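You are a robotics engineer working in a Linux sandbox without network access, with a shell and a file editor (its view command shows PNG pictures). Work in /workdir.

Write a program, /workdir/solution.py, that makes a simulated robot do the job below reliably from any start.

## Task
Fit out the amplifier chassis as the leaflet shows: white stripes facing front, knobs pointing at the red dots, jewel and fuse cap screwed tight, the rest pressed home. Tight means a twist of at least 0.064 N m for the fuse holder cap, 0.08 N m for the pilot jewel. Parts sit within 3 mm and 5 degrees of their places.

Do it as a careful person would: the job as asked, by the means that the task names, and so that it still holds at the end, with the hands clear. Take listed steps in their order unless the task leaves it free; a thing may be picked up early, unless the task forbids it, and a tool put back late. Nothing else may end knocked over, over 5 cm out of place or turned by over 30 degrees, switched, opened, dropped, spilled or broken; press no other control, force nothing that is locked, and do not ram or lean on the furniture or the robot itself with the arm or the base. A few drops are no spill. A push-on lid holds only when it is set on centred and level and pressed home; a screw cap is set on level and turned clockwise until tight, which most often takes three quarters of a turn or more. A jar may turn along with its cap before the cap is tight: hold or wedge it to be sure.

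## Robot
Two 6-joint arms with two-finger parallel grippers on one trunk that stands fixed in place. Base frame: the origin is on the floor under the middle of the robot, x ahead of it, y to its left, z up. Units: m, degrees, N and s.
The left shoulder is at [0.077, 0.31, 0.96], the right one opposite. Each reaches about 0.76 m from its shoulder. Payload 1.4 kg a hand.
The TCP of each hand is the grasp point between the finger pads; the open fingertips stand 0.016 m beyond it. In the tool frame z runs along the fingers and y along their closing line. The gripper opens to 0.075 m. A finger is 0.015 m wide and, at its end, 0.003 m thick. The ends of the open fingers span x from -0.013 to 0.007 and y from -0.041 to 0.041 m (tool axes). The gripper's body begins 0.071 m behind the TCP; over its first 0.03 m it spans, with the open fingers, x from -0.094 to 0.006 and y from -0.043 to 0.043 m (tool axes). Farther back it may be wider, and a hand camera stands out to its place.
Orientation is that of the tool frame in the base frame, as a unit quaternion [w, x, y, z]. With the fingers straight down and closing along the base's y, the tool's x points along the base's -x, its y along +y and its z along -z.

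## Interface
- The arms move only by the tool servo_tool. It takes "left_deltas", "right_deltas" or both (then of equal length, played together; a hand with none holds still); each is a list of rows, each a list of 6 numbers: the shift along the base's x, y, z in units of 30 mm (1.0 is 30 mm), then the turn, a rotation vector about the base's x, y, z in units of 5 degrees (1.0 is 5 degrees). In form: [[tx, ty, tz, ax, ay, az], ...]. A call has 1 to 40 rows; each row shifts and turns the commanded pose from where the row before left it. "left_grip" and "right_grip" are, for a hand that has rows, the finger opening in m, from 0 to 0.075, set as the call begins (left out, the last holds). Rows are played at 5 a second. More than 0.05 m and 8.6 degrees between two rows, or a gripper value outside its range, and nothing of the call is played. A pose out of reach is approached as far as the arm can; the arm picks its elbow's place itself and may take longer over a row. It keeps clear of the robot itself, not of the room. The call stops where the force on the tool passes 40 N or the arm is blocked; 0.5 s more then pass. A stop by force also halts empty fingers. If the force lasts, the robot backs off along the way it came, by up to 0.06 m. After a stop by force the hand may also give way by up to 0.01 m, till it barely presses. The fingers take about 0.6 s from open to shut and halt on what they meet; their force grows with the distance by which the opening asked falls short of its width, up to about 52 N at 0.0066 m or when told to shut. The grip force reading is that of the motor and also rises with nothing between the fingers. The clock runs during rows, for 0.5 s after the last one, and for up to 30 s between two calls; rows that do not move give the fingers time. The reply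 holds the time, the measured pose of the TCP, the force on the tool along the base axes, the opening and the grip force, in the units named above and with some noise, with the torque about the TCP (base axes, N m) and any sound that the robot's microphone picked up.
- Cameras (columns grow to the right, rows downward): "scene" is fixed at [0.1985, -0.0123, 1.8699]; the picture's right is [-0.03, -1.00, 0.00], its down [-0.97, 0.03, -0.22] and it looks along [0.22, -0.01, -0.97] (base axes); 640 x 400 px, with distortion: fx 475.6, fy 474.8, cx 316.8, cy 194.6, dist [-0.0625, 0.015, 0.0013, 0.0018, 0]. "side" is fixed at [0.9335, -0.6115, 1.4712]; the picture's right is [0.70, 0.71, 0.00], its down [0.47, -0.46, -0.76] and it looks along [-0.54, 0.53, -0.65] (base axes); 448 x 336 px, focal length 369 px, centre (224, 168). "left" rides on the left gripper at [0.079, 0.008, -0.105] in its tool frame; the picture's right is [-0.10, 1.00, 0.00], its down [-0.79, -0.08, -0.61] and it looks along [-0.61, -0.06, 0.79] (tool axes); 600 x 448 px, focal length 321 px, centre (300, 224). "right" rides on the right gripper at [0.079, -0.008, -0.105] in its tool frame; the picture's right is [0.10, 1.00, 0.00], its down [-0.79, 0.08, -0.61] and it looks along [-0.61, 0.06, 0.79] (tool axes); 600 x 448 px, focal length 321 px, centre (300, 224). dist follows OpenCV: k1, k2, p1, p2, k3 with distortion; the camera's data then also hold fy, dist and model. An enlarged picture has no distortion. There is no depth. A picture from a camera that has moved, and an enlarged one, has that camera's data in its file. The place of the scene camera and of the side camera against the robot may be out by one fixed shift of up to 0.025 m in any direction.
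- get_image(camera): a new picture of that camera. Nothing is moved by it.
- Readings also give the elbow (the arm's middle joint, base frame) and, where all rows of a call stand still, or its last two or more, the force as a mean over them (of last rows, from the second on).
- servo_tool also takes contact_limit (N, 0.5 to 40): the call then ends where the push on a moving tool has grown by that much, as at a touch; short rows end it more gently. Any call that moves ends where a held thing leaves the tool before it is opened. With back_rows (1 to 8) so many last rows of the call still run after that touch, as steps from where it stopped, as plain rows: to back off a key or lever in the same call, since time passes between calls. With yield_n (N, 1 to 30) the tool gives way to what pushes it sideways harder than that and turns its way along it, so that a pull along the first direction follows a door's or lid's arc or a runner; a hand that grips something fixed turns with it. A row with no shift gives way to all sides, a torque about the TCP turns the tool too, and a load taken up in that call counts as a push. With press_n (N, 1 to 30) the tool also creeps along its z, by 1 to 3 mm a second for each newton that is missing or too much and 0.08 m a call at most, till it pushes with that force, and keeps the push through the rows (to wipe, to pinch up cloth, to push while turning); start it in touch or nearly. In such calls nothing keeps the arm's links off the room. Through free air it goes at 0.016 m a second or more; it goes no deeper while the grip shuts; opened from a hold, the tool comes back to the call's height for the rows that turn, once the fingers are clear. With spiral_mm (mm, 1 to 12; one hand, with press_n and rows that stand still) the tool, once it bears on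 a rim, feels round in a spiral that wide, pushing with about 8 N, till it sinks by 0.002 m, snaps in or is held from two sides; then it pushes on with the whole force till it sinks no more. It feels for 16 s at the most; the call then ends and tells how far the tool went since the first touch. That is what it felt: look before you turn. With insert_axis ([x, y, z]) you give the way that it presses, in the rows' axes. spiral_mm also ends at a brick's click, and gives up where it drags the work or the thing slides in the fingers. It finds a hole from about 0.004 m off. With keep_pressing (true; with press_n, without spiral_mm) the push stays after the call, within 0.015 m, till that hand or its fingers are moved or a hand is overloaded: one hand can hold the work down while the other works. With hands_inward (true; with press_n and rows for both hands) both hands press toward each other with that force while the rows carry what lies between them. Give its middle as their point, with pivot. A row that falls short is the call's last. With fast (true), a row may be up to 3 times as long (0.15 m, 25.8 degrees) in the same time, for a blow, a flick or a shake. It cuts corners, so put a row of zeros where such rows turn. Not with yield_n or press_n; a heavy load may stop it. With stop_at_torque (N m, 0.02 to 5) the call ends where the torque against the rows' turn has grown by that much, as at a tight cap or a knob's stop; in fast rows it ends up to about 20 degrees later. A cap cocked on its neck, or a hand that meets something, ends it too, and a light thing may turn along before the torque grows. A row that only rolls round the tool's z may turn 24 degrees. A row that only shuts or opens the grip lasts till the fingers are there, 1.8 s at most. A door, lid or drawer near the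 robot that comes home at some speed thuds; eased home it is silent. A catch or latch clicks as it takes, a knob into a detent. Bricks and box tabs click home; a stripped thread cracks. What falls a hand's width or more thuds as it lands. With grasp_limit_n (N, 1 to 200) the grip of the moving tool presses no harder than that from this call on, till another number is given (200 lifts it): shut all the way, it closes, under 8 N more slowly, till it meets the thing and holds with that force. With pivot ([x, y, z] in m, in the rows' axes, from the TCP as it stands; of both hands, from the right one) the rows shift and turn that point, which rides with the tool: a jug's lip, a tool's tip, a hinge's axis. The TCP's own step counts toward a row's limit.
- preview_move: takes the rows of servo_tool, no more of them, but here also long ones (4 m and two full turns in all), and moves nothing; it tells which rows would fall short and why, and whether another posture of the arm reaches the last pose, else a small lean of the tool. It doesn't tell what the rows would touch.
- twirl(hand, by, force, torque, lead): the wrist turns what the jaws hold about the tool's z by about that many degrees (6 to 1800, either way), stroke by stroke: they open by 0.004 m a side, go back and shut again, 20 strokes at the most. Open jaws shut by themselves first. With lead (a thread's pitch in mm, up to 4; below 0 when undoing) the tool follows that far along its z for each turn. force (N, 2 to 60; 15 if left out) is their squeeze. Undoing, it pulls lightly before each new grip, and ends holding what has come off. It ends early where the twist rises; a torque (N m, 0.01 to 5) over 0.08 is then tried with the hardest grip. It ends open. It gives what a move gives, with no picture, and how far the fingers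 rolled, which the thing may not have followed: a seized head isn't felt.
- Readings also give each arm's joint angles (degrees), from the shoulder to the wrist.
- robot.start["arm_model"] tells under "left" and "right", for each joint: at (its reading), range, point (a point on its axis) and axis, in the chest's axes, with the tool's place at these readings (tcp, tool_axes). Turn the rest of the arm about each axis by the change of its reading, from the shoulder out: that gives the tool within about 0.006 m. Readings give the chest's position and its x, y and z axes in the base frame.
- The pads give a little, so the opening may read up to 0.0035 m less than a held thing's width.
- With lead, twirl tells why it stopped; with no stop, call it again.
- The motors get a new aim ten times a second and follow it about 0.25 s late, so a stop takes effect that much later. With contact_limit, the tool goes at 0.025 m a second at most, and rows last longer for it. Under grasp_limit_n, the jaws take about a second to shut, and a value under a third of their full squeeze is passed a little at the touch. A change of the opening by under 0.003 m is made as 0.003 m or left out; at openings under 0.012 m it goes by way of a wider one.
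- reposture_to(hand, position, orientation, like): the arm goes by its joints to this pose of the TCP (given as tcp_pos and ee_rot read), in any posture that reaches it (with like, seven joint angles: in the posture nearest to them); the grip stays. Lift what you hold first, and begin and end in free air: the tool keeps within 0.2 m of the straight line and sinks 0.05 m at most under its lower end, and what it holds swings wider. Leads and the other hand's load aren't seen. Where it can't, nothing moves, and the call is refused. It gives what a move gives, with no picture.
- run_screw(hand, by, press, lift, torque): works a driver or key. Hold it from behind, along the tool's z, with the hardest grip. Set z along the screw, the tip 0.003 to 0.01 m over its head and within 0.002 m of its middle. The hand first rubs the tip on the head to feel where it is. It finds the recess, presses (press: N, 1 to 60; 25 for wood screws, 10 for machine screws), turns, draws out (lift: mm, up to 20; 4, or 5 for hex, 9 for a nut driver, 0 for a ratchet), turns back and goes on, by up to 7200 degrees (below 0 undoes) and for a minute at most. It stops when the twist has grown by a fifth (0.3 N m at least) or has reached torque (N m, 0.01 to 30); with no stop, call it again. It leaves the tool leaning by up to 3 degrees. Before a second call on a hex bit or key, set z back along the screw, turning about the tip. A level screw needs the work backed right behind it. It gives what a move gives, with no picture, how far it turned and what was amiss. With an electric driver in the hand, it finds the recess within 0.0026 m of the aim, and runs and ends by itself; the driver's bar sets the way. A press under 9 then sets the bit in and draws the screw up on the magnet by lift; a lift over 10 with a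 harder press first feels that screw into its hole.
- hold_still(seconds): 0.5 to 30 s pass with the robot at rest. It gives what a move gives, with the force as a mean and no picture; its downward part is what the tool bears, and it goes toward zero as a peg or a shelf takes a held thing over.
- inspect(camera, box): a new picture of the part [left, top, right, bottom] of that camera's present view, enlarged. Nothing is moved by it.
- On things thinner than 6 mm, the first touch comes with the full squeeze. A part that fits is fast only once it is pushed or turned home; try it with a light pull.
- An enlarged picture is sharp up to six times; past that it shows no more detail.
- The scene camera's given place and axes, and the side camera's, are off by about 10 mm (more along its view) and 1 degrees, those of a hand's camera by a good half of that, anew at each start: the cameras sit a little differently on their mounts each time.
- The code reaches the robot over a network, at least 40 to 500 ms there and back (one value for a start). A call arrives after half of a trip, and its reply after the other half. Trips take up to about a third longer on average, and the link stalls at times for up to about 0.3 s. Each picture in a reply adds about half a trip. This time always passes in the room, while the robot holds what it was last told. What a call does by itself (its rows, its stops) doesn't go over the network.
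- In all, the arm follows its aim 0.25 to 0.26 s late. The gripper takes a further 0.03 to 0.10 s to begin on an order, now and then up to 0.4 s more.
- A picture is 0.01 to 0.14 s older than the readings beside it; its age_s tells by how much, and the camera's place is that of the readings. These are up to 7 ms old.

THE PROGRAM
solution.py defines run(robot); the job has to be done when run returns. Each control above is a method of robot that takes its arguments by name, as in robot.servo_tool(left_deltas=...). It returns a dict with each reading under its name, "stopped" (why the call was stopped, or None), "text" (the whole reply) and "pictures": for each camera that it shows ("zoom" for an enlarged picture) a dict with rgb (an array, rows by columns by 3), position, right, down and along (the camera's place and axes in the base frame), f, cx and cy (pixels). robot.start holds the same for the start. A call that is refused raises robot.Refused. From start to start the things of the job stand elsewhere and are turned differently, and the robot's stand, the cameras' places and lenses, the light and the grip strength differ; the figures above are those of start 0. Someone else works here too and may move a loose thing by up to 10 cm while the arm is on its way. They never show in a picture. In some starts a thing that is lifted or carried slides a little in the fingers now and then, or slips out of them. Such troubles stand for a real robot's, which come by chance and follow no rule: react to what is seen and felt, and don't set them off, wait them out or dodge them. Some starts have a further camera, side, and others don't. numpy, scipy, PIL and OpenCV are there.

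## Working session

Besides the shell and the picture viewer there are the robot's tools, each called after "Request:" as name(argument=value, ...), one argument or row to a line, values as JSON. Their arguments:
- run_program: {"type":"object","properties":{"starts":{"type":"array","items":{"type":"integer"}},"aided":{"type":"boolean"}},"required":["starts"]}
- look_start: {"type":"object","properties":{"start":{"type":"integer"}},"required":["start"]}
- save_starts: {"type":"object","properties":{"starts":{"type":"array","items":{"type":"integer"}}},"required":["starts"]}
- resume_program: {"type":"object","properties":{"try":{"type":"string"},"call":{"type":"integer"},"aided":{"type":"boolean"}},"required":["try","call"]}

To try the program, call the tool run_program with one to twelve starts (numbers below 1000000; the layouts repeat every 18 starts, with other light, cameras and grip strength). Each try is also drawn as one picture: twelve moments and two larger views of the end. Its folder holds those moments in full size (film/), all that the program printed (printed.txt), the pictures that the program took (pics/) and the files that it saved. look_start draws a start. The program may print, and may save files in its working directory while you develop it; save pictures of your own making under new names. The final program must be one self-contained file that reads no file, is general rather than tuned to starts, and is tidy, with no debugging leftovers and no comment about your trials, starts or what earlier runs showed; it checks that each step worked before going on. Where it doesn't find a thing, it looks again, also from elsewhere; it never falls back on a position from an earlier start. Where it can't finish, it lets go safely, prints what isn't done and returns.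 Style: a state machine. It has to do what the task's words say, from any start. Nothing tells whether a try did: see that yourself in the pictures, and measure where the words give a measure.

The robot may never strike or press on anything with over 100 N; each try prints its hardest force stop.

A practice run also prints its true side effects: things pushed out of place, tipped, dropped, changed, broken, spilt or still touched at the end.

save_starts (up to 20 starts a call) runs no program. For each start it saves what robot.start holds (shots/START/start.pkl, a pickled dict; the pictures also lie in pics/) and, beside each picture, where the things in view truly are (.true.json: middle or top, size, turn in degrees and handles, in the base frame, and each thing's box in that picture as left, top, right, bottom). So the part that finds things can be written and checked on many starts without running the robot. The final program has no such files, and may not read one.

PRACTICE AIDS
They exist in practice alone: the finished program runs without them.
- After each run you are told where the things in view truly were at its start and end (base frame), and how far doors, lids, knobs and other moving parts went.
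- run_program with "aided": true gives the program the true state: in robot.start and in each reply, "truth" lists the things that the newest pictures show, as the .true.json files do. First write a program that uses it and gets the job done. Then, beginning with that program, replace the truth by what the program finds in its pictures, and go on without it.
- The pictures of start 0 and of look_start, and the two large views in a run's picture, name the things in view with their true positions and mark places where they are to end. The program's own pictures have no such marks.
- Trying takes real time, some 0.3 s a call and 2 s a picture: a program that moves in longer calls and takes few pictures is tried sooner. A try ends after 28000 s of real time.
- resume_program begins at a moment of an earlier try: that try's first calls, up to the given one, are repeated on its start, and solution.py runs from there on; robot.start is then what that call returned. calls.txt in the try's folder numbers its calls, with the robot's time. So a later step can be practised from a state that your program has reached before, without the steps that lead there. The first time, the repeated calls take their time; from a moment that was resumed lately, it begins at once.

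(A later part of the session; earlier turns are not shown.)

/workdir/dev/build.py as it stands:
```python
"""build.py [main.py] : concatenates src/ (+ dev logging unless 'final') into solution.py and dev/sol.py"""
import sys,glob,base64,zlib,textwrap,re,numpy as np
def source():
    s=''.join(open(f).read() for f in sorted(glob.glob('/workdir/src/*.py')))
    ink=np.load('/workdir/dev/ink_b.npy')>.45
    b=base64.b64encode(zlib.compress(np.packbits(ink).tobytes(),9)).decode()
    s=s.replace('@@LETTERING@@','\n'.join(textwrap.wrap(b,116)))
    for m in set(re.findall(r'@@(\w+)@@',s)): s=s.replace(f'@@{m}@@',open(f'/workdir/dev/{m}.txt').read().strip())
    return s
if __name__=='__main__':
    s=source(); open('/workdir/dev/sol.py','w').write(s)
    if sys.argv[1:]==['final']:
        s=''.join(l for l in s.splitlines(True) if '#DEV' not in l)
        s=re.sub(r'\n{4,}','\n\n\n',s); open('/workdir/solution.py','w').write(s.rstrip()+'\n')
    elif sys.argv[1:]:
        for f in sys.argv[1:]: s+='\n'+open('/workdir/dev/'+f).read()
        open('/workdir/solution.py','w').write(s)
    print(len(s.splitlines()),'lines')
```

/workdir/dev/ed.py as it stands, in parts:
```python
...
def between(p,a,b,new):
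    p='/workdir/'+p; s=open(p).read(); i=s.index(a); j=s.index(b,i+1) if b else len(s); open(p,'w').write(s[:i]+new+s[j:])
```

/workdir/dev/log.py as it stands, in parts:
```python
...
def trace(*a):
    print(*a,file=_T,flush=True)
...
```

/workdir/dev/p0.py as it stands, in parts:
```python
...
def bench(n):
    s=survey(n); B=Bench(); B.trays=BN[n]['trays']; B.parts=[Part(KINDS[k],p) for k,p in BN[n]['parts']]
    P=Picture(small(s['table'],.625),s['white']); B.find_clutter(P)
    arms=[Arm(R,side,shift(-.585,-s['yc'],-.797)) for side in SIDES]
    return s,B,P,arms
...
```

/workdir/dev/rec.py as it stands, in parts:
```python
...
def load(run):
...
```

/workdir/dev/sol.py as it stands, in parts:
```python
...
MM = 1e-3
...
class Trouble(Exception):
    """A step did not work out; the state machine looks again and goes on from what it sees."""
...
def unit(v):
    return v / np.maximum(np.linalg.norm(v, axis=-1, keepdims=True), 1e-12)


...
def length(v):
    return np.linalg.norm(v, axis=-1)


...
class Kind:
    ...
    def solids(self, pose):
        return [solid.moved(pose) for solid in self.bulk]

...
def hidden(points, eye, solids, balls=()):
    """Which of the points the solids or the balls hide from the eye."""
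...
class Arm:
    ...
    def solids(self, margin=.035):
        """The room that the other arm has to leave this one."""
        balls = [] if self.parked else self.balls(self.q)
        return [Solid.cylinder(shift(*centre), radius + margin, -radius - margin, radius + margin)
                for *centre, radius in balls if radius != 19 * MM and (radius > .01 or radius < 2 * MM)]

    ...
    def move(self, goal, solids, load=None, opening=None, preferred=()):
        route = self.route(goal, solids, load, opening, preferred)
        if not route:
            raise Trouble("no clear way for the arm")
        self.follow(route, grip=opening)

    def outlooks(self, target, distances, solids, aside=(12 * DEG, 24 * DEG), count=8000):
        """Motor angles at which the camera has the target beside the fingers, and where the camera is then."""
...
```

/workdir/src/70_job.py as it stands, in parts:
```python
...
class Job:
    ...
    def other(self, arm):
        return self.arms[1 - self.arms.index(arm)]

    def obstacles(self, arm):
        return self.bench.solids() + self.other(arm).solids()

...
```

```bash
cd /workdir/dev; export OMP_NUM_THREADS=1 OPENBLAS_NUM_THREADS=1; python3 - <<'E'
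from ed import *
between('src/70_job.py','''        target, solids, options = points.mean(0)''','''        raise Trouble("no place to look from")''',
'''        target, solids = points.mean(0), self.bench.solids()
        for farther in (0, .15):
            options = []
            for arm in arms:
                q, eyes = arm.outlooks(target, np.add(distances, farther), solids + self.other(arm).solids(.07), count=12000)
                costs = length(unit(eyes - target) - toward) ** 2 + .08 * np.abs(q - arm.q).max(1)
                balls = self.other(arm).balls(self.other(arm).q)
                for index in np.argsort(costs)[:60]:
                    options.append((costs[index] + 1.5 * hidden(points, eyes[index], solids, balls).mean(), arm, q[index]))
            trace("  vantage", len(options), round(min([9] + [option[0] for option in options]), 2))  #DEV
            for _, arm, q in sorted(options, key=lambda option: option[0])[:20:4]:
                with suppress(Trouble):
                    arm.move(q, self.obstacles(arm))
                    return arm
''')
E
cd ..; python3 dev/build.py log.py >/dev/null; cd dev; (timeout 270 python3 mock.py 24 -v 2>&1 | grep -E 'vantage|^24|!!' | tr '\n' ';' | cut -c1-1500);  (timeout 270 python3 mock.py 21 28 2>&1 | tail | cut -c1-250)
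```

```text
  vantage 60 0.68;  vantage 84 0.05;  vantage 60 0.02;  vantage 86 0.03;  vantage 93 0.03;  vantage 60 0.54;  vantage 87 0.03;  vantage 86 0.03;  vantage 81 0.03;  vantage 60 0.8;  vantage 85 0.05;  vantage 120 0.05;  vantage 120 0.05;  vantage 0 9;  vantage 60 2.71;  vantage 60 0.62;  vantage 60 0.67;  vantage 41 0.25;  vantage 60 0.87;  vantage 60 0.93;  vantage 60 0.65;  vantage 60 0.66;  vantage 64 0.59;  vantage 60 0.9;  vantage 114 0.05;  vantage 120 0.1;  vantage 79 0.06;  vantage 120 0.1;  vantage 60 1.17;  vantage 60 0.1;  vantage 60 1.19;  vantage 60 0.08;  vantage 39 1.2;  vantage 73 1.06;  vantage 60 0.94;  vantage 87 1.05;  vantage 60 0.87;  vantage 99 1.03;24 done 17 t=1836 calls 968 cpu 38 calibrate:78 survey:144 choose:3 pick:285 put_down:63 seat:730 inspect:46 fasten:254 tick_off:0 screw:223;
21 done 17 t=1890 calls 1006 cpu 43 calibrate:73 survey:154 choose:8 pick:297 put_down:69 seat:730 inspect:54 fasten:249 tick_off:0 drag:20 screw:226
28 done 17 t=1985 calls 1057 cpu 47 calibrate:73 survey:166 choose:4 pick:325 put_down:99 seat:727 inspect:57 fasten:281 tick_off:0 drag:19 screw:224
```

```bash
cd /workdir; python3 dev/build.py log.py; cp -r src dev/src_039
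```

```text
2621 lines
```

Request:
run_program(
  starts=[136,137,138,139,140,141,142,143,144,145,146,147],
  aided=true,
)

```text
start 136: the program ran to its end; ended at 1954 s after 1317 calls; force stops 0; side effects: none; picture: runs/039_start136/film.png
truly, at the start (base frame, m): mains fuse middle [0.463, -0.195, 0.761], turned -90.0 degrees; rectifier tube middle [0.611, 0.515, 0.759], turned 77.0 degrees; power tube middle [0.656, 0.267, 0.755], turned -55.0 degrees; power tube middle [0.503, 0.31, 0.791], turned -90.0 degrees; preamp tube middle [0.339, 0.358, 0.75], turned -90.0 degrees; preamp tube middle [0.469, 0.482, 0.75], turned -130.0 degrees; preamp tube middle [0.369, 0.462, 0.75], turned 179.0 degrees; tube shield middle [0.682, -0.169, 0.754], turned -116.0 degrees; tube shield middle [0.603, -0.148, 0.754], turned 92.0 degrees; tube shield middle [0.58, -0.335, 0.769], turned 137.0 degrees; can capacitor middle [0.503, 0.4, 0.786], turned -90.0 degrees; fuse holder cap middle [0.384, -0.215, 0.766], turned -27.0 degrees; pilot jewel middle [0.407, -0.314, 0.768], turned 36.0 degrees; pointer knob middle [0.525, -0.195, 0.765], turned -90.0 degrees; pointer knob middle [0.525, -0.255, 0.765], turned -90.0 degrees; pointer knob middle [0.525, -0.315, 0.765], turned -90.0 degrees
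truly, at the end (base frame, m): rectifier tube middle [0.645, 0.1, 0.854], turned -90.0 degrees; power tube middle [0.645, -0.024, 0.844], turned -90.0 degrees; power tube middle [0.645, 0.038, 0.844], turned -89.0 degrees; preamp tube middle [0.583, -0.056, 0.829], turned -170.0 degrees; preamp tube middle [0.583, 0.07, 0.829], turned -169.0 degrees; preamp tube middle [0.583, 0.007, 0.829], turned -128.0 degrees; tube shield middle [0.583, 0.007, 0.83], turned 150.0 degrees; tube shield middle [0.583, -0.056, 0.83], turned 64.0 degrees; tube shield middle [0.583, 0.07, 0.83], turned -163.0 degrees; can capacitor middle [0.573, 0.175, 0.84], turned -90.0 degrees; fuse holder cap middle [0.517, 0.2, 0.812], turned 28.0 degrees; pilot jewel middle [0.523, 0.125, 0.818], turned -163.0 degrees; pointer knob middle [0.525, -0.086, 0.81], turned -91.0 degrees; pointer knob middle [0.525, -0.024, 0.81], turned -91.0 degrees; pointer knob middle [0.525, 0.038, 0.81], turned -90.0 degrees
The chassis is fitted out.

start 137: the program ran to its end; ended at 2155 s after 1333 calls; force stops 0; side effects: none; picture: runs/039_start137/film.png
truly, at the start (base frame, m): mains fuse middle [0.463, -0.295, 0.761], turned -90.0 degrees; rectifier tube middle [0.583, 0.3, 0.801], turned -90.0 degrees; power tube middle [0.671, 0.213, 0.755], turned 180.0 degrees; power tube middle [0.503, 0.21, 0.791], turned -90.0 degrees; preamp tube middle [0.537, 0.376, 0.75], turned -135.0 degrees; preamp tube middle [0.468, 0.388, 0.75], turned 76.0 degrees; preamp tube middle [0.383, 0.364, 0.75], turned 100.0 degrees; tube shield middle [0.665, -0.357, 0.754], turned -138.0 degrees; tube shield middle [0.657, -0.308, 0.753], turned -86.0 degrees; tube shield middle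 [0.327, -0.424, 0.761], turned -142.0 degrees; can capacitor middle [0.503, 0.3, 0.786], turned -90.0 degrees; pilot bulb middle [0.463, -0.375, 0.76], turned -90.0 degrees; fuse holder cap middle [0.403, -0.315, 0.766], turned -90.0 degrees; pilot jewel middle [0.389, -0.385, 0.767], turned -115.0 degrees; pointer knob middle [0.525, -0.295, 0.765], turned -90.0 degrees; pointer knob middle [0.525, -0.355, 0.765], turned -90.0 degrees
truly, at the end (base frame, m): rectifier tube middle [0.645, 0.0, 0.854], turned -90.0 degrees; power tube middle [0.645, -0.124, 0.844], turned -91.0 degrees; power tube middle [0.645, -0.062, 0.844], turned -89.0 degrees; preamp tube middle [0.583, -0.156, 0.829], turned -161.0 degrees; preamp tube middle [0.583, -0.03, 0.829], turned 166.0 degrees; preamp tube middle [0.583, -0.093, 0.829], turned 162.0 degrees; tube shield middle [0.583, -0.093, 0.83], turned 162.0 degrees; tube shield middle [0.583, -0.156, 0.83], turned -145.0 degrees; tube shield middle [0.583, -0.03, 0.83], turned -165.0 degrees; can capacitor middle [0.573, 0.075, 0.839], turned -92.0 degrees; fuse holder cap middle [0.517, 0.1, 0.812], turned 15.0 degrees; pilot jewel middle [0.523, 0.025, 0.818], turned -156.0 degrees; pointer knob middle [0.525, -0.062, 0.81], turned -90.0 degrees; pointer knob middle [0.525, -0.124, 0.81], turned -90.0 degrees; pointer knob middle [0.525, -0.186, 0.81], turned -91.0 degrees
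The chassis is fitted out.

start 138: the program ran to its end; ended at 2001 s after 1122 calls; force stops 0; side effects: none; picture: runs/039_start138/film.png
truly, at the start (base frame, m): rectifier tube middle [0.568, 0.299, 0.801], turned -89.0 degrees; power tube middle [0.68, 0.229, 0.755], turned -6.0 degrees; power tube middle [0.49, 0.207, 0.791], turned -89.0 degrees; preamp tube middle [0.502, 0.379, 0.75], turned 45.0 degrees; preamp tube middle [0.392, 0.378, 0.75], turned -27.0 degrees; preamp tube middle [0.322, 0.253, 0.75], turned 77.0 degrees; tube shield middle [0.683, -0.355, 0.754], turned 135.0 degrees; tube shield middle [0.605, -0.346, 0.77], turned -168.0 degrees; tube shield middle [0.342, -0.295, 0.77], turned -171.0 degrees; can capacitor middle [0.488, 0.297, 0.786], turned -89.0 degrees; pilot bulb middle [0.453, -0.377, 0.76], turned -88.0 degrees; fuse holder cap middle [0.391, -0.319, 0.766], turned -88.0 degrees; pilot jewel middle [0.393, -0.404, 0.772], turned -88.0 degrees; pointer knob middle [0.513, -0.295, 0.765], turned -88.0 degrees; pointer knob middle [0.514, -0.355, 0.765], turned -88.0 degrees; pointer knob middle [0.507, -0.425, 0.765], turned 14.0 degrees
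truly, at the end (base frame, m): rectifier tube middle [0.645, 0.0, 0.854], turned -91.0 degrees; power tube middle [0.645, -0.124, 0.844], turned -90.0 degrees; power tube middle [0.645, -0.062, 0.844], turned -91.0 degrees; preamp tube middle [0.583, -0.03, 0.829], turned 104.0 degrees; preamp tube middle [0.583, -0.093, 0.829], turned 175.0 degrees; preamp tube middle [0.583, -0.156, 0.829], turned -171.0 degrees; tube shield middle [0.583, -0.157, 0.83], turned -94.0 degrees; tube shield middle [0.583, -0.093, 0.83], turned 157.0 degrees; tube shield middle [0.583, -0.03, 0.83], turned -139.0 degrees; can capacitor middle [0.572, 0.075, 0.84], turned -92.0 degrees; fuse holder cap middle [0.517, 0.1, 0.812], turned -106.0 degrees; pilot jewel middle [0.523, 0.025, 0.818], turned -87.0 degrees; pointer knob middle [0.525, -0.124, 0.81], turned -91.0 degrees; pointer knob middle [0.525, -0.062, 0.81], turned -91.0 degrees; pointer knob middle [0.525, -0.186, 0.81], turned -90.0 degrees
The chassis is fitted out.

start 139: the program ran to its end; ended at 1777 s after 1118 calls; force stops 0; side effects: none; picture: runs/039_start139/film.png
truly, at the start (base frame, m): mains fuse middle [0.463, -0.195, 0.761], turned -90.0 degrees; rectifier tube middle [0.451, 0.47, 0.758], turned -4.0 degrees; power tube middle [0.665, 0.356, 0.755], turned -175.0 degrees; power tube middle [0.508, 0.311, 0.791], turned -87.0 degrees; preamp tube middle [0.367, 0.465, 0.75], turned 151.0 degrees; preamp tube middle [0.416, 0.351, 0.779], turned -87.0 degrees; preamp tube middle [0.325, 0.303, 0.75], turned -141.0 degrees; tube shield middle [0.649, -0.26, 0.754], turned -87.0 degrees; tube shield middle [0.659, -0.185, 0.754], turned -74.0 degrees; tube shield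 middle [0.574, -0.324, 0.77], turned 132.0 degrees; can capacitor middle [0.503, 0.401, 0.786], turned -87.0 degrees; pilot bulb middle [0.463, -0.275, 0.76], turned -90.0 degrees; fuse holder cap middle [0.403, -0.215, 0.766], turned -90.0 degrees; pilot jewel middle [0.403, -0.3, 0.772], turned -90.0 degrees; pointer knob middle [0.525, -0.195, 0.765], turned -90.0 degrees; pointer knob middle [0.506, -0.248, 0.765], turned 6.0 degrees
truly, at the end (base frame, m): mains fuse middle [0.517, 0.2, 0.802], turned -51.0 degrees; rectifier tube middle [0.645, 0.1, 0.854], turned -90.0 degrees; power tube middle [0.645, -0.024, 0.844], turned -90.0 degrees; power tube middle [0.645, 0.038, 0.844], turned -90.0 degrees; preamp tube middle [0.583, 0.07, 0.829], turned -59.0 degrees; preamp tube middle [0.583, -0.056, 0.829], turned -145.0 degrees; tube shield middle [0.583, 0.007, 0.83], turned 116.0 degrees; tube shield middle [0.583, -0.056, 0.83], turned 177.0 degrees; tube shield middle [0.583, 0.07, 0.83], turned -37.0 degrees; can capacitor middle [0.573, 0.175, 0.839], turned -91.0 degrees; pilot bulb middle [0.523, 0.125, 0.812], turned -4.0 degrees; fuse holder cap middle [0.517, 0.2, 0.812], turned -35.0 degrees; pilot jewel middle [0.523, 0.125, 0.818], turned 12.0 degrees; pointer knob middle [0.525, -0.024, 0.81], turned -91.0 degrees; pointer knob middle [0.525, -0.086, 0.81], turned -91.0 degrees; pointer knob middle [0.525, 0.038, 0.81], turned -92.0 degrees
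The chassis is fitted out.

start 140: the program ran to its end; ended at 1783 s after 1181 calls; force stops 0; side effects: none; picture: runs/039_start140/film.png
truly, at the start (base frame, m): mains fuse middle [0.463, -0.195, 0.761], turned -90.0 degrees; rectifier tube middle [0.395, 0.481, 0.758], turned -10.0 degrees; power tube middle [0.648, 0.305, 0.755], turned 165.0 degrees; power tube middle [0.483, 0.297, 0.791], turned -90.0 degrees; preamp tube middle [0.573, 0.464, 0.75], turned 179.0 degrees; preamp tube middle [0.394, 0.342, 0.779], turned -90.0 degrees; preamp tube middle [0.393, 0.282, 0.779], turned -90.0 degrees; tube shield middle [0.652, -0.255, 0.753], turned -30.0 degrees; tube shield middle [0.595, -0.208, 0.77], turned 103.0 degrees; tube shield middle [0.637, -0.333, 0.768], turned -77.0 degrees; can capacitor middle [0.484, 0.387, 0.786], turned -90.0 degrees; pilot bulb middle [0.463, -0.275, 0.76], turned -90.0 degrees; fuse holder cap middle [0.403, -0.215, 0.766], turned -90.0 degrees; pilot jewel middle [0.403, -0.3, 0.772], turned -90.0 degrees; pointer knob middle [0.525, -0.195, 0.765], turned -90.0 degrees; pointer knob middle [0.525, -0.255, 0.765], turned -90.0 degrees
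truly, at the end (base frame, m): rectifier tube middle [0.645, 0.1, 0.854], turned -90.0 degrees; power tube middle [0.645, -0.024, 0.844], turned -90.0 degrees; power tube middle [0.645, 0.038, 0.844], turned -90.0 degrees; preamp tube middle [0.583, -0.056, 0.829], turned -145.0 degrees; preamp tube middle [0.583, 0.07, 0.829], turned -63.0 degrees; preamp tube middle [0.583, 0.007, 0.829], turned -59.0 degrees; tube shield middle [0.583, -0.056, 0.83], turned 140.0 degrees; tube shield middle [0.583, 0.007, 0.83], turned 114.0 degrees; tube shield middle [0.583, 0.07, 0.83], turned 21.0 degrees; can capacitor middle [0.573, 0.175, 0.839], turned -91.0 degrees; fuse holder cap middle [0.517, 0.2, 0.812], turned -36.0 degrees; pilot jewel middle [0.523, 0.125, 0.818], turned 12.0 degrees; pointer knob middle [0.525, -0.086, 0.81], turned -91.0 degrees; pointer knob middle [0.525, 0.038, 0.81], turned -91.0 degrees; pointer knob middle [0.525, -0.024, 0.81], turned -91.0 degrees
The chassis is fitted out.

start 141: the program ran to its end; ended at 2191 s after 1316 calls; force stops 0; side effects: none; picture: runs/039_start141/film.png
truly, at the start (base frame, m): mains fuse middle [0.449, -0.207, 0.761], turned -87.0 degrees; rectifier tube middle [0.39, 0.478, 0.758], turned -3.0 degrees; power tube middle [0.583, 0.31, 0.791], turned -90.0 degrees; power tube middle [0.503, 0.31, 0.791], turned -90.0 degrees; preamp tube middle [0.324, 0.427, 0.75], turned 170.0 degrees; preamp tube middle [0.474, 0.478, 0.75], turned 117.0 degrees; preamp tube middle [0.413, 0.295, 0.779], turned -90.0 degrees; tube shield middle [0.601, -0.217, 0.77], turned -2.0 degrees; tube shield middle [0.578, -0.259, 0.787], turned -87.0 degrees; tube shield middle [0.625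, -0.417, 0.754], turned 107.0 degrees; can capacitor middle [0.503, 0.4, 0.786], turned -90.0 degrees; pilot bulb middle [0.454, -0.286, 0.76], turned -87.0 degrees; fuse holder cap middle [0.391, -0.23, 0.766], turned -87.0 degrees; pilot jewel middle [0.396, -0.315, 0.772], turned -87.0 degrees; pointer knob middle [0.512, -0.203, 0.765], turned -87.0 degrees; pointer knob middle [0.515, -0.263, 0.765], turned -87.0 degrees
truly, at the end (base frame, m): rectifier tube middle [0.645, 0.1, 0.854], turned -89.0 degrees; power tube middle [0.645, -0.024, 0.844], turned -90.0 degrees; power tube middle [0.645, 0.038, 0.844], turned -90.0 degrees; preamp tube middle [0.583, 0.007, 0.829], turned -154.0 degrees; preamp tube middle [0.583, -0.056, 0.829], turned 15.0 degrees; preamp tube middle [0.583, 0.07, 0.829], turned -158.0 degrees; tube shield middle [0.583, 0.007, 0.83], turned 168.0 degrees; tube shield middle [0.583, 0.07, 0.83], turned -89.0 degrees; tube shield middle [0.583, -0.056, 0.83], turned -154.0 degrees; can capacitor middle [0.573, 0.175, 0.839], turned -90.0 degrees; fuse holder cap middle [0.517, 0.2, 0.812], turned -33.0 degrees; pilot jewel middle [0.523, 0.125, 0.818], turned -52.0 degrees; pointer knob middle [0.525, 0.038, 0.81], turned -90.0 degrees; pointer knob middle [0.525, -0.024, 0.81], turned -91.0 degrees; pointer knob middle [0.525, -0.086, 0.81], turned -92.0 degrees
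The chassis is fitted out.

start 142: the program ran to its end; ended at 1972 s after 1200 calls; force stops 0; side effects: none; picture: runs/039_start142/film.png
truly, at the start (base frame, m): mains fuse middle [0.463, -0.195, 0.761], turned -90.0 degrees; rectifier tube middle [0.576, 0.489, 0.758], turned 22.0 degrees; power tube middle [0.707, 0.327, 0.755], turned 37.0 degrees; power tube middle [0.499, 0.308, 0.791], turned -90.0 degrees; preamp tube middle [0.439, 0.468, 0.75], turned 71.0 degrees; preamp tube middle [0.382, 0.468, 0.75], turned 55.0 degrees; preamp tube middle [0.409, 0.293, 0.779], turned -90.0 degrees; tube shield middle [0.682, -0.266, 0.754], turned 114.0 degrees; tube shield middle [0.593, -0.222, 0.77], turned 4.0 degrees; tube shield middle [0.579, -0.333, 0.769], turned 130.0 degrees; can capacitor middle [0.499, 0.398, 0.786], turned -90.0 degrees; pilot bulb middle [0.463, -0.275, 0.76], turned -90.0 degrees; fuse holder cap middle [0.403, -0.215, 0.766], turned -90.0 degrees; pilot jewel middle [0.403, -0.3, 0.772], turned -90.0 degrees; pointer knob middle [0.525, -0.195, 0.765], turned -90.0 degrees; pointer knob middle [0.525, -0.255, 0.765], turned -90.0 degrees
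truly, at the end (base frame, m): rectifier tube middle [0.645, 0.1, 0.854], turned -91.0 degrees; power tube middle [0.645, -0.024, 0.844], turned -91.0 degrees; power tube middle [0.645, 0.038, 0.844], turned -89.0 degrees; preamp tube middle [0.583, -0.056, 0.829], turned -115.0 degrees; preamp tube middle [0.583, 0.007, 0.829], turned 164.0 degrees; preamp tube middle [0.583, 0.07, 0.829], turned -171.0 degrees; tube shield middle [0.583, -0.056, 0.83], turned 144.0 degrees; tube shield middle [0.583, 0.07, 0.83], turned -179.0 degrees; tube shield middle [0.583, 0.007, 0.83], turned 66.0 degrees; can capacitor middle [0.573, 0.175, 0.839], turned -91.0 degrees; pilot bulb middle [0.523, 0.125, 0.812], turned -97.0 degrees; fuse holder cap middle [0.517, 0.2, 0.812], turned -34.0 degrees; pilot jewel middle [0.523, 0.125, 0.818], turned 1.0 degrees; pointer knob middle [0.525, -0.086, 0.81], turned -91.0 degrees; pointer knob middle [0.526, 0.038, 0.81], turned -91.0 degrees; pointer knob middle [0.525, -0.024, 0.81], turned -91.0 degrees
The chassis is fitted out.

start 143: the program ran to its end; ended at 1890 s after 1264 calls; force stops 1, the hardest at 41 N; side effects: none; picture: runs/039_start143/film.png
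truly, at the start (base frame, m): rectifier tube middle [0.6, 0.386, 0.758], turned -25.0 degrees; power tube middle [0.666, 0.196, 0.756], turned 80.0 degrees; power tube middle [0.503, 0.21, 0.791], turned -90.0 degrees; preamp tube middle [0.496, 0.363, 0.75], turned 166.0 degrees; preamp tube middle [0.332, 0.187, 0.75], turned 168.0 degrees; preamp tube middle [0.375, 0.372, 0.75], turned 93.0 degrees; tube shield middle [0.678, -0.265, 0.754], turned -140.0 degrees; tube shield middle [0.572, -0.326, 0.77], turned -96.0 degrees; tube shield middle [0.384, -0.559, 0.754], turned -108.0 degrees; can capacitor middle [0.503, 0.3, 0.786], turned -90.0 degrees; pilot bulb middle [0.456, -0.376, 0.76], turned -94.0 degrees; fuse holder cap middle [0.382, -0.312, 0.766], turned 124.0 degrees; pilot jewel middle [0.395, -0.397, 0.772], turned -94.0 degrees; pointer knob middle [0.524, -0.3, 0.765], turned -94.0 degrees; pointer knob middle [0.52, -0.36, 0.765], turned -94.0 degrees; pointer knob middle [0.516, -0.42, 0.765], turned -94.0 degrees
truly, at the end (base frame, m): rectifier tube middle [0.645, 0.0, 0.854], turned -89.0 degrees; power tube middle [0.645, -0.124, 0.844], turned -90.0 degrees; power tube middle [0.645, -0.062, 0.844], turned -90.0 degrees; preamp tube middle [0.583, -0.156, 0.829], turned -84.0 degrees; preamp tube middle [0.583, -0.03, 0.829], turned 177.0 degrees; preamp tube middle [0.583, -0.093, 0.829], turned -115.0 degrees; tube shield middle [0.583, -0.156, 0.83], turned 152.0 degrees; tube shield middle [0.583, -0.093, 0.83], turned 135.0 degrees; tube shield middle [0.583, -0.03, 0.83], turned 39.0 degrees; can capacitor middle [0.573, 0.075, 0.839], turned -90.0 degrees; fuse holder cap middle [0.517, 0.1, 0.812], turned 105.0 degrees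; pilot jewel middle [0.523, 0.025, 0.818], turned 3.0 degrees; pointer knob middle [0.525, -0.124, 0.81], turned -91.0 degrees; pointer knob middle [0.525, -0.062, 0.81], turned -90.0 degrees; pointer knob middle [0.525, -0.186, 0.81], turned -91.0 degrees
The chassis is fitted out.

start 144: the program ran to its end; ended at 2121 s after 1232 calls; force stops 0; side effects: none; picture: runs/039_start144/film.png
truly, at the start (base frame, m): mains fuse middle [0.463, -0.195, 0.761], turned -90.0 degrees; rectifier tube middle [0.415, 0.473, 0.758], turned -171.0 degrees; power tube middle [0.681, 0.33, 0.755], turned -14.0 degrees; power tube middle [0.503, 0.31, 0.791], turned -90.0 degrees; preamp tube middle [0.413, 0.415, 0.779], turned -90.0 degrees; preamp tube middle [0.339, 0.452, 0.75], turned 62.0 degrees; preamp tube middle [0.636, 0.457, 0.75], turned 100.0 degrees; tube shield middle [0.597, -0.23, 0.77], turned -65.0 degrees; tube shield middle [0.695, -0.286, 0.754], turned 127.0 degrees; tube shield middle [0.472, -0.409, 0.754], turned 22.0 degrees; can capacitor middle [0.503, 0.4, 0.786], turned -90.0 degrees; pilot bulb middle [0.463, -0.275, 0.76], turned -90.0 degrees; fuse holder cap middle [0.388, -0.233, 0.766], turned 76.0 degrees; pilot jewel middle [0.403, -0.3, 0.772], turned -90.0 degrees; pointer knob middle [0.525, -0.195, 0.765], turned -90.0 degrees; pointer knob middle [0.525, -0.255, 0.765], turned -90.0 degrees
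truly, at the end (base frame, m): rectifier tube middle [0.645, 0.1, 0.854], turned -91.0 degrees; power tube middle [0.645, -0.024, 0.844], turned -90.0 degrees; power tube middle [0.645, 0.038, 0.844], turned -89.0 degrees; preamp tube middle [0.583, 0.07, 0.829], turned -81.0 degrees; preamp tube middle [0.583, 0.007, 0.829], turned -178.0 degrees; preamp tube middle [0.583, -0.056, 0.829], turned -155.0 degrees; tube shield middle [0.583, 0.007, 0.83], turned 119.0 degrees; tube shield middle [0.583, 0.07, 0.83], turned -145.0 degrees; tube shield middle [0.583, -0.056, 0.83], turned 58.0 degrees; can capacitor middle [0.573, 0.175, 0.839], turned -90.0 degrees; pilot bulb middle [0.523, 0.125, 0.812], turned -9.0 degrees; fuse holder cap middle [0.517, 0.2, 0.812], turned 133.0 degrees; pilot jewel middle [0.523, 0.125, 0.818], turned -105.0 degrees; pointer knob middle [0.526, -0.024, 0.81], turned -90.0 degrees; pointer knob middle [0.526, -0.086, 0.81], turned -91.0 degrees; pointer knob middle [0.526, 0.038, 0.81], turned -90.0 degrees
The chassis is fitted out.

start 145: the program ran to its end; ended at 2286 s after 1290 calls; force stops 0; side effects: none; picture: runs/039_start145/film.png
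truly, at the start (base frame, m): mains fuse middle [0.463, -0.245, 0.761], turned -90.0 degrees; rectifier tube middle [0.611, 0.492, 0.759], turned -83.0 degrees; power tube middle [0.687, 0.291, 0.755], turned 169.0 degrees; power tube middle [0.503, 0.26, 0.791], turned -90.0 degrees; preamp tube middle [0.336, 0.335, 0.75], turned -102.0 degrees; preamp tube middle [0.486, 0.441, 0.75], turned 138.0 degrees; preamp tube middle [0.442, 0.44, 0.75], turned 171.0 degrees; tube shield middle [0.685, -0.276, 0.754], turned -159.0 degrees; tube shield middle [0.615, -0.224, 0.769], turned 2.0 degrees; tube shield middle [0.582, -0.418, 0.754], turned 9.0 degrees; can capacitor middle [0.503, 0.35, 0.786], turned -90.0 degrees; pilot bulb middle [0.463, -0.325, 0.76], turned -90.0 degrees; fuse holder cap middle [0.422, -0.263, 0.766], turned -90.0 degrees; pilot jewel middle [0.406, -0.334, 0.767], turned 64.0 degrees; pointer knob middle [0.525, -0.245, 0.765], turned -90.0 degrees; pointer knob middle [0.525, -0.305, 0.765], turned -90.0 degrees
truly, at the end (base frame, m): rectifier tube middle [0.645, 0.05, 0.854], turned -90.0 degrees; power tube middle [0.645, -0.074, 0.844], turned -88.0 degrees; power tube middle [0.645, -0.012, 0.844], turned -90.0 degrees; preamp tube middle [0.583, -0.106, 0.829], turned 163.0 degrees; preamp tube middle [0.583, -0.043, 0.829], turned 161.0 degrees; preamp tube middle [0.583, 0.02, 0.829], turned -174.0 degrees; tube shield middle [0.583, -0.043, 0.83], turned -179.0 degrees; tube shield middle [0.583, 0.02, 0.83], turned 175.0 degrees; tube shield middle [0.583, -0.106, 0.83], turned 128.0 degrees; can capacitor middle [0.573, 0.125, 0.839], turned -92.0 degrees; fuse holder cap middle [0.517, 0.15, 0.812], turned -5.0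 degrees; pilot jewel middle [0.523, 0.075, 0.818], turned 180.0 degrees; pointer knob middle [0.525, -0.136, 0.81], turned -90.0 degrees; pointer knob middle [0.526, -0.012, 0.81], turned -90.0 degrees; pointer knob middle [0.525, -0.074, 0.81], turned -90.0 degrees
The chassis is fitted out.

start 146: the program ran to its end; ended at 2008 s after 1320 calls; force stops 0; side effects: none; picture: runs/039_start146/film.png
truly, at the start (base frame, m): rectifier tube middle [0.561, 0.368, 0.794], turned 51.0 degrees; power tube middle [0.672, 0.161, 0.755], turned -107.0 degrees; power tube middle [0.503, 0.21, 0.791], turned -90.0 degrees; preamp tube middle [0.427, 0.388, 0.75], turned 134.0 degrees; preamp tube middle [0.488, 0.373, 0.75], turned -176.0 degrees; preamp tube middle [0.638, 0.373, 0.75], turned 11.0 degrees; tube shield middle [0.685, -0.347, 0.753], turned -1.0 degrees; tube shield middle [0.629, -0.366, 0.765], turned -38.0 degrees; tube shield middle [0.542, -0.525, 0.754], turned 45.0 degrees; can capacitor middle [0.503, 0.3, 0.786], turned -90.0 degrees; pilot bulb middle [0.453, -0.376, 0.76], turned -94.0 degrees; fuse holder cap middle [0.397, -0.312, 0.766], turned -94.0 degrees; pilot jewel middle [0.389, -0.412, 0.767], turned 118.0 degrees; pointer knob middle [0.521, -0.3, 0.765], turned -94.0 degrees; pointer knob middle [0.517, -0.36, 0.765], turned -94.0 degrees; pointer knob middle [0.513, -0.42, 0.765], turned -94.0 degrees
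truly, at the end (base frame, m): rectifier tube middle [0.645, 0.0, 0.854], turned -91.0 degrees; power tube middle [0.645, -0.124, 0.844], turned -90.0 degrees; power tube middle [0.645, -0.062, 0.844], turned -90.0 degrees; preamp tube middle [0.583, -0.03, 0.829], turned 157.0 degrees; preamp tube middle [0.583, -0.156, 0.829], turned -144.0 degrees; preamp tube middle [0.583, -0.093, 0.829], turned -30.0 degrees; tube shield middle [0.583, -0.156, 0.83], turned -178.0 degrees; tube shield middle [0.583, -0.093, 0.83], turned 158.0 degrees; tube shield middle [0.583, -0.03, 0.83], turned 150.0 degrees; can capacitor middle [0.573, 0.075, 0.839], turned -93.0 degrees; fuse holder cap middle [0.517, 0.1, 0.812], turned -110.0 degrees; pilot jewel middle [0.523, 0.025, 0.818], turned -165.0 degrees; pointer knob middle [0.525, -0.062, 0.81], turned -91.0 degrees; pointer knob middle [0.525, -0.124, 0.81], turned -91.0 degrees; pointer knob middle [0.525, -0.186, 0.81], turned -91.0 degrees
The chassis is fitted out.

start 147: the program ran to its end; ended at 2201 s after 1228 calls; force stops 0; side effects: none; picture: runs/039_start147/film.png
truly, at the start (base frame, m): mains fuse middle [0.463, -0.095, 0.761], turned -90.0 degrees; rectifier tube middle [0.512, 0.578, 0.758], turned 173.0 degrees; power tube middle [0.694, 0.427, 0.755], turned -90.0 degrees; power tube middle [0.503, 0.41, 0.791], turned -90.0 degrees; preamp tube middle [0.336, 0.547, 0.75], turned -123.0 degrees; preamp tube middle [0.413, 0.455, 0.779], turned -90.0 degrees; preamp tube middle [0.339, 0.383, 0.75], turned -90.0 degrees; tube shield middle [0.62, -0.046, 0.753], turned 93.0 degrees; tube shield middle [0.605, -0.133, 0.769], turned 90.0 degrees; tube shield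 middle [0.635, -0.215, 0.769], turned -59.0 degrees; can capacitor middle [0.503, 0.5, 0.786], turned -90.0 degrees; pilot bulb middle [0.463, -0.175, 0.76], turned -90.0 degrees; fuse holder cap middle [0.387, -0.115, 0.766], turned -67.0 degrees; pilot jewel middle [0.405, -0.185, 0.767], turned -107.0 degrees; pointer knob middle [0.525, -0.095, 0.765], turned -90.0 degrees; pointer knob middle [0.525, -0.155, 0.765], turned -90.0 degrees
truly, at the end (base frame, m): mains fuse middle [0.517, 0.299, 0.802], turned -49.0 degrees; rectifier tube middle [0.645, 0.2, 0.854], turned -90.0 degrees; power tube middle [0.645, 0.076, 0.844], turned -90.0 degrees; power tube middle [0.645, 0.138, 0.844], turned -90.0 degrees; preamp tube middle [0.583, 0.107, 0.829], turned -138.0 degrees; preamp tube middle [0.583, 0.17, 0.829], turned -127.0 degrees; preamp tube middle [0.583, 0.044, 0.829], turned -130.0 degrees; tube shield middle [0.583, 0.044, 0.83], turned 58.0 degrees; tube shield middle [0.583, 0.107, 0.83], turned 176.0 degrees; tube shield middle [0.583, 0.17, 0.83], turned 155.0 degrees; can capacitor middle [0.573, 0.275, 0.839], turned -90.0 degrees; pilot bulb middle [0.523, 0.225, 0.812], turned -50.0 degrees; fuse holder cap middle [0.517, 0.3, 0.812], turned -162.0 degrees; pilot jewel middle [0.523, 0.225, 0.818], turned 126.0 degrees; pointer knob middle [0.526, 0.138, 0.81], turned -88.0 degrees; pointer knob middle [0.525, 0.014, 0.81], turned -91.0 degrees
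The chassis is fitted out.
```

```bash
cd /workdir; for d in runs/039_start*; do echo "$d snaps $(grep -c -i 'snap' $d/trace.txt) heard: $(grep -h -o -i -E 'heard[^.]*' $d/trace.txt | sort | uniq -c | tr '\n' ';' | cut -c1-150)"; grep -h -B0 '^!!' $d/trace.txt | cut -c1-170; grep -h -E '^drag' $d/trace.txt | cut -c1-60; done; grep -h -B3 'held off' runs/039_start14[0-3]/trace.txt | grep -E 'stripe|held' | tr '\n' ' ' | cut -c1-1500
```

```text
runs/039_start136 snaps 14 heard:      14 heard: snap'];
drag 11.5@[32.  1.  0.] 12.2@[52.  2.  0.] 12.9@[78.  3.  0.
runs/039_start137 snaps 14 heard:      14 heard: snap'];
!! Trouble the fingers missed the part #294 
runs/039_start138 snaps 14 heard:      14 heard: snap'];
runs/039_start139 snaps 14 heard:      14 heard: snap'];
!! Trouble the part can't go in as it is held #71 
runs/039_start140 snaps 14 heard:      14 heard: snap'];
runs/039_start141 snaps 14 heard:      14 heard: snap'];
!! Trouble the part can't go in as it is held #658 
--
!! Trouble the fingers missed the part #724 
--
!! Trouble the fingers missed the part #744 
--
!! Trouble the fingers missed the part #764 
--
!! Stopped stopped in row 3 (left hand): the held thing left the tool; the commanded pose is now the measured one #895 
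runs/039_start142 snaps 14 heard:      14 heard: snap'];
!! Trouble the part can't go in as it is held #686 
--
!! Trouble the part can't go in as it is held #723 
runs/039_start143 snaps 14 heard:      14 heard: snap'];
!! Trouble something is in the hand's way #283 
--
!! Stopped stopped in row 5 (left hand): the arm was blocked; the commanded pose is now the measured one #290 
--
!! Trouble the part can't go in as it is held #315 
--
!! Trouble something is in the hand's way #474 
--
!! Trouble something is in the hand's way #684 
runs/039_start144 snaps 14 heard:      14 heard: snap'];
!! Trouble the part can't go in as it is held #604 
runs/039_start145 snaps 14 heard:      14 heard: snap'];
!! Stopped stopped in row 1 (left hand): the held thing left the tool; the commanded pose is now the measured one #706 
runs/039_start146 snaps 14 heard:      14 heard: snap'];
!! Trouble the part does not go in #715 
runs/039_start147 snaps 14 heard:      14 heard: snap'];
drag 12.0@[32.  1.  0.] 12.7@[58.  3.  0.] 13.4@[69.  3.  0.
  stripe rectifier tube [59.5 50.5 57.3] ax [-0.  0.  1.] e0.26 c0.72 s0.91 moved [-1.5  1.1  0.8] 0d ERR [-0.5  1.5  0.3] tilt 0/0 yaw -90.0   stripe 1.35 at 21.5   held off -0.7   stripe power tube [ 60.6 -11.3  47.1] ax [-0.01  0.    1.  ] e0.29 c0.68 s0.96 moved [ 0.2  0.5 -0.2] 1d ERR [0.6 1.7 0.1] tilt 1/0 yaw -90.0   stripe 1.58 at 16.5   held off 0.4   stripe power tube [ 59.7 -73.6  47.1] ax [-0.02 -0.    1.  ] e0.30 c0.56 s0.95 moved [-0.3  0.2 -0.2] 1d ERR [0.7 0.4 0.1] tilt 1/0 yaw -90.0   stripe 1.62 at -30.0   held off -0.6   stripe can capacitor [-10.  125.1  45.8] ax [0.01 0.   1.  ] e0.32 c0.45 s0.91 moved [1.5 0.1 3. ] 1d ERR [ 1.   0.1 -0.2] tilt 1/1 yaw -89.0   stripe 1.11 at 23.8   held off -1.5   held pointer knob [-62.7 -11.5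  13.6] ax [ 0.02 -0.01  1.  ] e0.49 c0.30 s0.94 moved [-0.1  0.2  0.1] 2d ERR [-3.7  0.5  0.6] tilt 1/0 yaw -89.0   held off -1.7   held pointer knob [-62.9 -73.7  14. ] ax [ 0.01 -0.01  1.  ] e0.46 c0.35 s0.90 moved [-0.1  0.3  0.2] 2d ERR [ -2.9 -61.7   2. ] tilt 1/0 yaw -91.0   held off -1.5   held pointer knob [ -61.6 -136.9   13.7] ax [-0.02 -0.01  1.  ] e0.33 c0.72 s0.87 moved [0.3 0.2 0.9] 1d ERR [-2.6 -0.9  0.7] tilt 1/1 yaw -91.0   held pointer knob [ -61.1 -136.8   13.3] ax [ 0.06 -0.    1.  ] e0.40 c0.66 s0.87 moved [ 0.5  0.3 -0.5] 4d ERR [-2.1 -0.8  0.3] tilt 3/1 yaw -91.0   held off 0.0   stripe rectifier tube [59.2 48.7 56.9] ax [ 0.   -0.01  1.  ] e0.31 c0.60 s0.95 moved [-1.9  0.5  0.1] 1d ERR [-0.8 -0.3 -0.1] tilt
```

```bash
cd /workdir; awk '/#2[5-9][0-9] |#3[01][0-9] /{p=1} /#32[0-9] /{p=0} p' runs/039_start143/trace.txt | grep -v -E 'vantage|bearings' | cut -c1-190 | head -75
```

```text
== inspect power tube #255 t=358
  seated power tube [ 59.1 -13.   46.9] ax [-0.02 -0.01  1.  ] e0.23 c0.78 s0.97 moved [-0.9 -1.   0.2] 1d ERR [-0.9 -1.   0.9] tilt 1/0 yaw -90.0
  stripe 1.56 at -4.5
  angle 0.8
== tick_off power tube #258 t=360
== survey power tube #258 t=360
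  drift 64 [[-0.0, 0.1], [-0.1, 0.1]]
== choose power tube #267 t=366
plan power tube [ 81. 247. -42.] left slant 70 tool [-9.  0. 69.] roll -0.50 start 2.84 total 5.36 direct
== pick power tube #267 t=366
  refit power tube [ 81.1 247.5 -42. ] ax [ 0.17  0.98 -0.  ] e0.25 c0.68 s1.00 moved [-0.2  0.3 -0.2] 1d ERR [ 0.1  1.5 -0. ] tilt 90/92 yaw 80.0
  seen power tube [ 81.2 248.1 -42.4] ax [ 0.18  0.98 -0.04] e0.36 c0.61 s1.00 moved [ 0.1  0.6 -0.4] 3d ERR [ 0.2  2.1 -0.4] tilt 93/92 yaw 80.0
    approach 36 off [ 1.6 -0.4  2.3  0.2 -0.3  0. ]
    approach 23 off [-1.1  3.5  1.1  0.1  0.   0.2]
    approach 11 off [-0.3 -0.8 -0.1 -0.2 -0.1 -0.1]
    approach 0 off [ 0.   0.2  1.5 -0.3 -0.3 -0.1]
  grip 27.3 of 28.4 off [ 0.5  0.1  1.7 -0.3 -0.1 -0.1]
== seat power tube #275 t=381
  held power tube [ 62.9 -75.8  57.1] ax [ 0.04 -0.04  1.  ] e0.33 c0.67 s0.98 moved [ 2.7 -1.3 -1.5] 3d ERR [0.9 2.2 0.1] tilt 3/4 yaw -154.0
    approach 13 off [  2.4  -0.2 -21.4   2.6   3.3   0.8]
    approach 7 off [  2.   -0.6 -15.1   2.3   3.4   1. ]
!! Trouble something is in the hand's way #283 
== recover power tube #283 t=394
== put_down power tube #286 t=401
    approach 20 off [ 51.5 -67.4 -23.7   3.6  -4.7  10.7]
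   ??? # 289 ["left hand out of reach, approached as far as the arm can: row 4 (row 4: the arm would meet the robot's body; short by 0.01 m and 1.0 degrees)"]
!! Stopped stopped in row 5 (left hand): the arm was blocked; the commanded pose is now the measured one #290 
== recover power tube #290 t=410
== survey power tube #292 t=412
  drift 64 [[-0.1, 0.1], [-0.1, 0.1]]
  gone power tube e-0.00 c-0.68 s1.00
  search power tube [-162.1  -12.9  -42. ] ax [-0.77 -0.64  0.  ] e0.36 c0.62 s1.00 ERR [-0.1  0.1  0. ] tilt 90/92 yaw 132.0
== choose power tube #301 t=419
  refit power tube [-161.9  -13.   -42.2] ax [-0.76 -0.65 -0.02] e0.44 c0.64 s1.00 moved [ 0.2 -0.1 -0.2] 1d ERR [ 0.1 -0.  -0.2] tilt 91/92 yaw 132.0
  seen power tube [-161.8  -13.2  -42.9] ax [-0.76 -0.65 -0.02] e0.45 c0.64 s1.00 moved [ 0.1 -0.2 -0.7] 0d ERR [ 0.2 -0.2 -0.9] tilt 91/92 yaw 132.0
plan power tube [-162.  -13.  -42.] left slant 70 tool [-9.  0. 69.] roll 0.17 start 0.61 total 3.13 direct
== pick power tube #302 t=419
  refit power tube [-162.2  -12.2  -41.4] ax [-0.76 -0.65  0.02] e0.23 c0.62 s1.00 moved [-0.3  0.8  0.8] 2d ERR [-0.2  0.8  0.6] tilt 89/92 yaw 132.0
  seen power tube [-161.6  -11.9  -42.2] ax [-0.75 -0.66 -0.02] e0.28 c0.59 s1.00 moved [ 0.6  0.3 -0.8] 2d ERR [ 0.4  1.1 -0.2] tilt 91/92 yaw 132.0
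    approach 36 off [-1.2 -1.7  1.5 -0.4  0.  -0.4]
    approach 23 off [-0.8 -0.1  1.5 -0.2 -0.1  0.1]
    approach 11 off [ 0.2  0.9 -0.9  0.4  0.1  0.2]
    approach 0 off [-0.3 -0.   0.5  0.3 -0.   0. ]
  grip 27.3 of 28.4 off [ 0.6 -0.7  1.  -0.  -0.2  0.1]
== seat power tube #310 t=438
  held power tube [ 59.9 -73.3  77.6] ax [ 0.04 -0.    1.  ] e0.28 c0.73 s0.99 moved [ 1.1 -0.2  1.8] 2d ERR [-0.1 -0.3  0.6] tilt 2/1 yaw -158.0
!! Trouble the part can't go in as it is held #315 
== recover power tube #315 t=447
== put_down power tube #318 t=455
    approach 20 off [-0.2 -0.2  0.6 -0.2  0.2 -0.1]
    approach 11 off [-0.4  0.3  1.  -0.3  0.1 -0. ]
    approach 4 off [-1.3  0.6 -1.7  0.2  0.4  0.2]
    approach 0 off [-0.5  0.   0.2 -0.1  0.1  0.2]
    approach -2 off [-0.1 -0.8  1.8 -0.1  0.  -0.1]
```

```bash
cd /workdir; cat dev/log.py | head -70 | cut -c1-220; sed -n '275,292p' runs/039_start143/calls.txt | cut -c1-250; cd dev; python3 rec.py 039_start143 | cut -c1-400
```

```text
import pickle, time, os, re
np.set_printoptions(precision=4,suppress=True,linewidth=170)
_T=open('trace.txt','w'); _R=open('records.pkl','wb'); ROBOT=None
def trace(*a):
    print(*a,file=_T,flush=True)
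class Logged:
    def __init__(s,r): s._r=r; s.start=r.start; s.Refused=r.Refused; s.n=0; s.t=0; s.truth=r.start.get('truth'); s.known={}; s.job=None
    def __getattr__(s,name):
        def f(**k):
            r=getattr(s._r,name)(**k); s.n+=1; s.t=r.get('t',s.t)
            if name=='inspect':
                s.truth=r.get('truth'); s.known[id(r['pictures']['zoom']['rgb'])]=s.n
            if 'out of reach' in r['text']: trace('   ??? #',s.n,[l for l in r['text'].splitlines() if 'out of reach' in l])
            if 'heard' in r['text']: trace('   >>> #',s.n,[l for l in r['text'].splitlines() if 'heard' in l])
            return r
        return f
def truths():
    yc=round(-ROBOT.job.arms[0].model.base[1,3]/.05+6)*.05
    return [dict(t,p=np.array(t['centre'])-(.585,yc,.798)) for t in ROBOT.truth or []]
def record(name,kind,guess,match,pictures,**more):
    near=None; text=f'  {name} {kind.name}'
    if match:
        m=kind.middle(match.pose); text+=f' {(m/MM).round(1)} ax {match.pose[:3,2].round(2)} e{match.edges:.2f} c{match.colours:.2f} s{match.share:.2f}'
        if guess is not None: text+=f' moved {((m-kind.middle(guess))/MM).round(1)} {length(gap(guess,match.pose)[3:])/DEG:.0f}d'
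        ts=[t for t in truths() if t['name']==kind.name]
        if ts:
            near=min(ts,key=lambda t:length(t['p']-m)); text+=f' ERR {((m-near["p"])/MM).round(1)} tilt {np.degrees(np.arccos(match.pose[2,2])):.0f}/{near["tilt"]} yaw {near["yaw"]}'
    else: text+=' none'
    trace(text)
    pics=[]
    for p in pictures:
        if not hasattr(p,'tag'):
            p.tag=ROBOT.known.get(id(p.view.rgb)) if p.view.rgb.shape[1]<=640 else None
            if p.tag is None: p.tag=f'map{ROBOT.n}.jpg'; cv2.imwrite(p.tag,p.view.rgb[...,::-1],[1,92])
        pics.append(dict(tag=p.tag,focal=p.view.focal,centre=p.view.centre,pose=p.view.pose,white=p.white,balls=p.balls))
    if 'solids' in more: more['solids']=[(s.pose,s.half,s.radius) for s in more['solids']]
    pickle.dump(dict(name=name,kind=kind.name,n=ROBOT.n,guess=guess,match=match and vars(match),pics=pics,truth=near,truths=truths(),**more),_R); _R.flush()
START=int(re.findall(r'start(\d+)',os.getcwd())[-1])
def run(robot):
    global ROBOT
    ROBOT=Logged(robot); job=ROBOT.job=Job(ROBOT)
    only=ONLY.get(START)
    if only is not None: job.bench.sockets=[job.bench.sockets[i] for i in only]
    try: job.run()
    except Exception:
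        import traceback; trace(traceback.format_exc()); print(traceback.format_exc()[-400:])
    trace('END',ROBOT.n,ROBOT.t,'cpu',round(time.process_time()))
ONLY={}
275 381.0 s servo_tool
276 385.9 s servo_tool
277 390.6 s servo_tool
278 390.7 s inspect
279 390.9 s inspect
280 391.0 s inspect
281 392.5 s servo_tool
282 393.5 s servo_tool
283 394.4 s servo_tool
284 399.0 s servo_tool
285 399.8 s reposture_to
286 401.4 s servo_tool
287 406.0 s servo_tool
288 406.9 s servo_tool
289 408.8 s servo_tool
290 409.8 s reposture_to
291 410.8 s servo_tool
292 411.9 s servo_tool
[('seen', 60), ('seen', 62), ('seen', 87), ('seen', 89), ('held', 100), ('held', 107), ('seated', 112), ('seated', 126), ('seated', 141), ('seated', 155), ('seated', 171), ('seated', 188), ('seen', 198), ('seen', 199), ('seen', 201), ('held', 214), ('held', 223), ('seated', 228), ('seated', 243), ('seated', 258), ('seen', 269), ('held', 280), ('seen', 302), ('seen', 304), ('held', 315), ('seen', 3
```

```bash
cd /workdir/dev; python3 rec.py 039_start143 280 315; ls ../runs/039_start143/film | head -20; python3 - <<'E'
from rec import *
R=load('039_start143')
for r in R:
    if r['name']=='held' and r['n'] in (280,315,223):
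        t=r['tool']; print(r['n'],(t[:3,3]/MM).round(),t[:3,:3].round(2).T.tolist(),(r['guess'][:3,3]/MM).round())
E
```

```text
00_0s.png
01_53s.png
02_116s.png
03_190s.png
04_306s.png
05_424s.png
06_667s.png
07_874s.png
08_1085s.png
09_1342s.png
10_1572s.png
11_1890s.png
223 [ 60. -13.  49.] [[-0.53, -0.12, -0.84], [-0.19, 0.98, -0.02], [0.83, 0.15, -0.54]] [ 62. -14.   2.]
280 [ 52. -73.  84.] [[-0.39, 0.17, -0.9], [0.32, 0.95, 0.04], [0.86, -0.27, -0.42]] [ 57. -72.  14.]
315 [ 49. -70. 101.] [[-0.33, 0.12, -0.94], [0.34, 0.94, 0.01], [0.88, -0.32, -0.35]] [ 59. -73.  31.]
```

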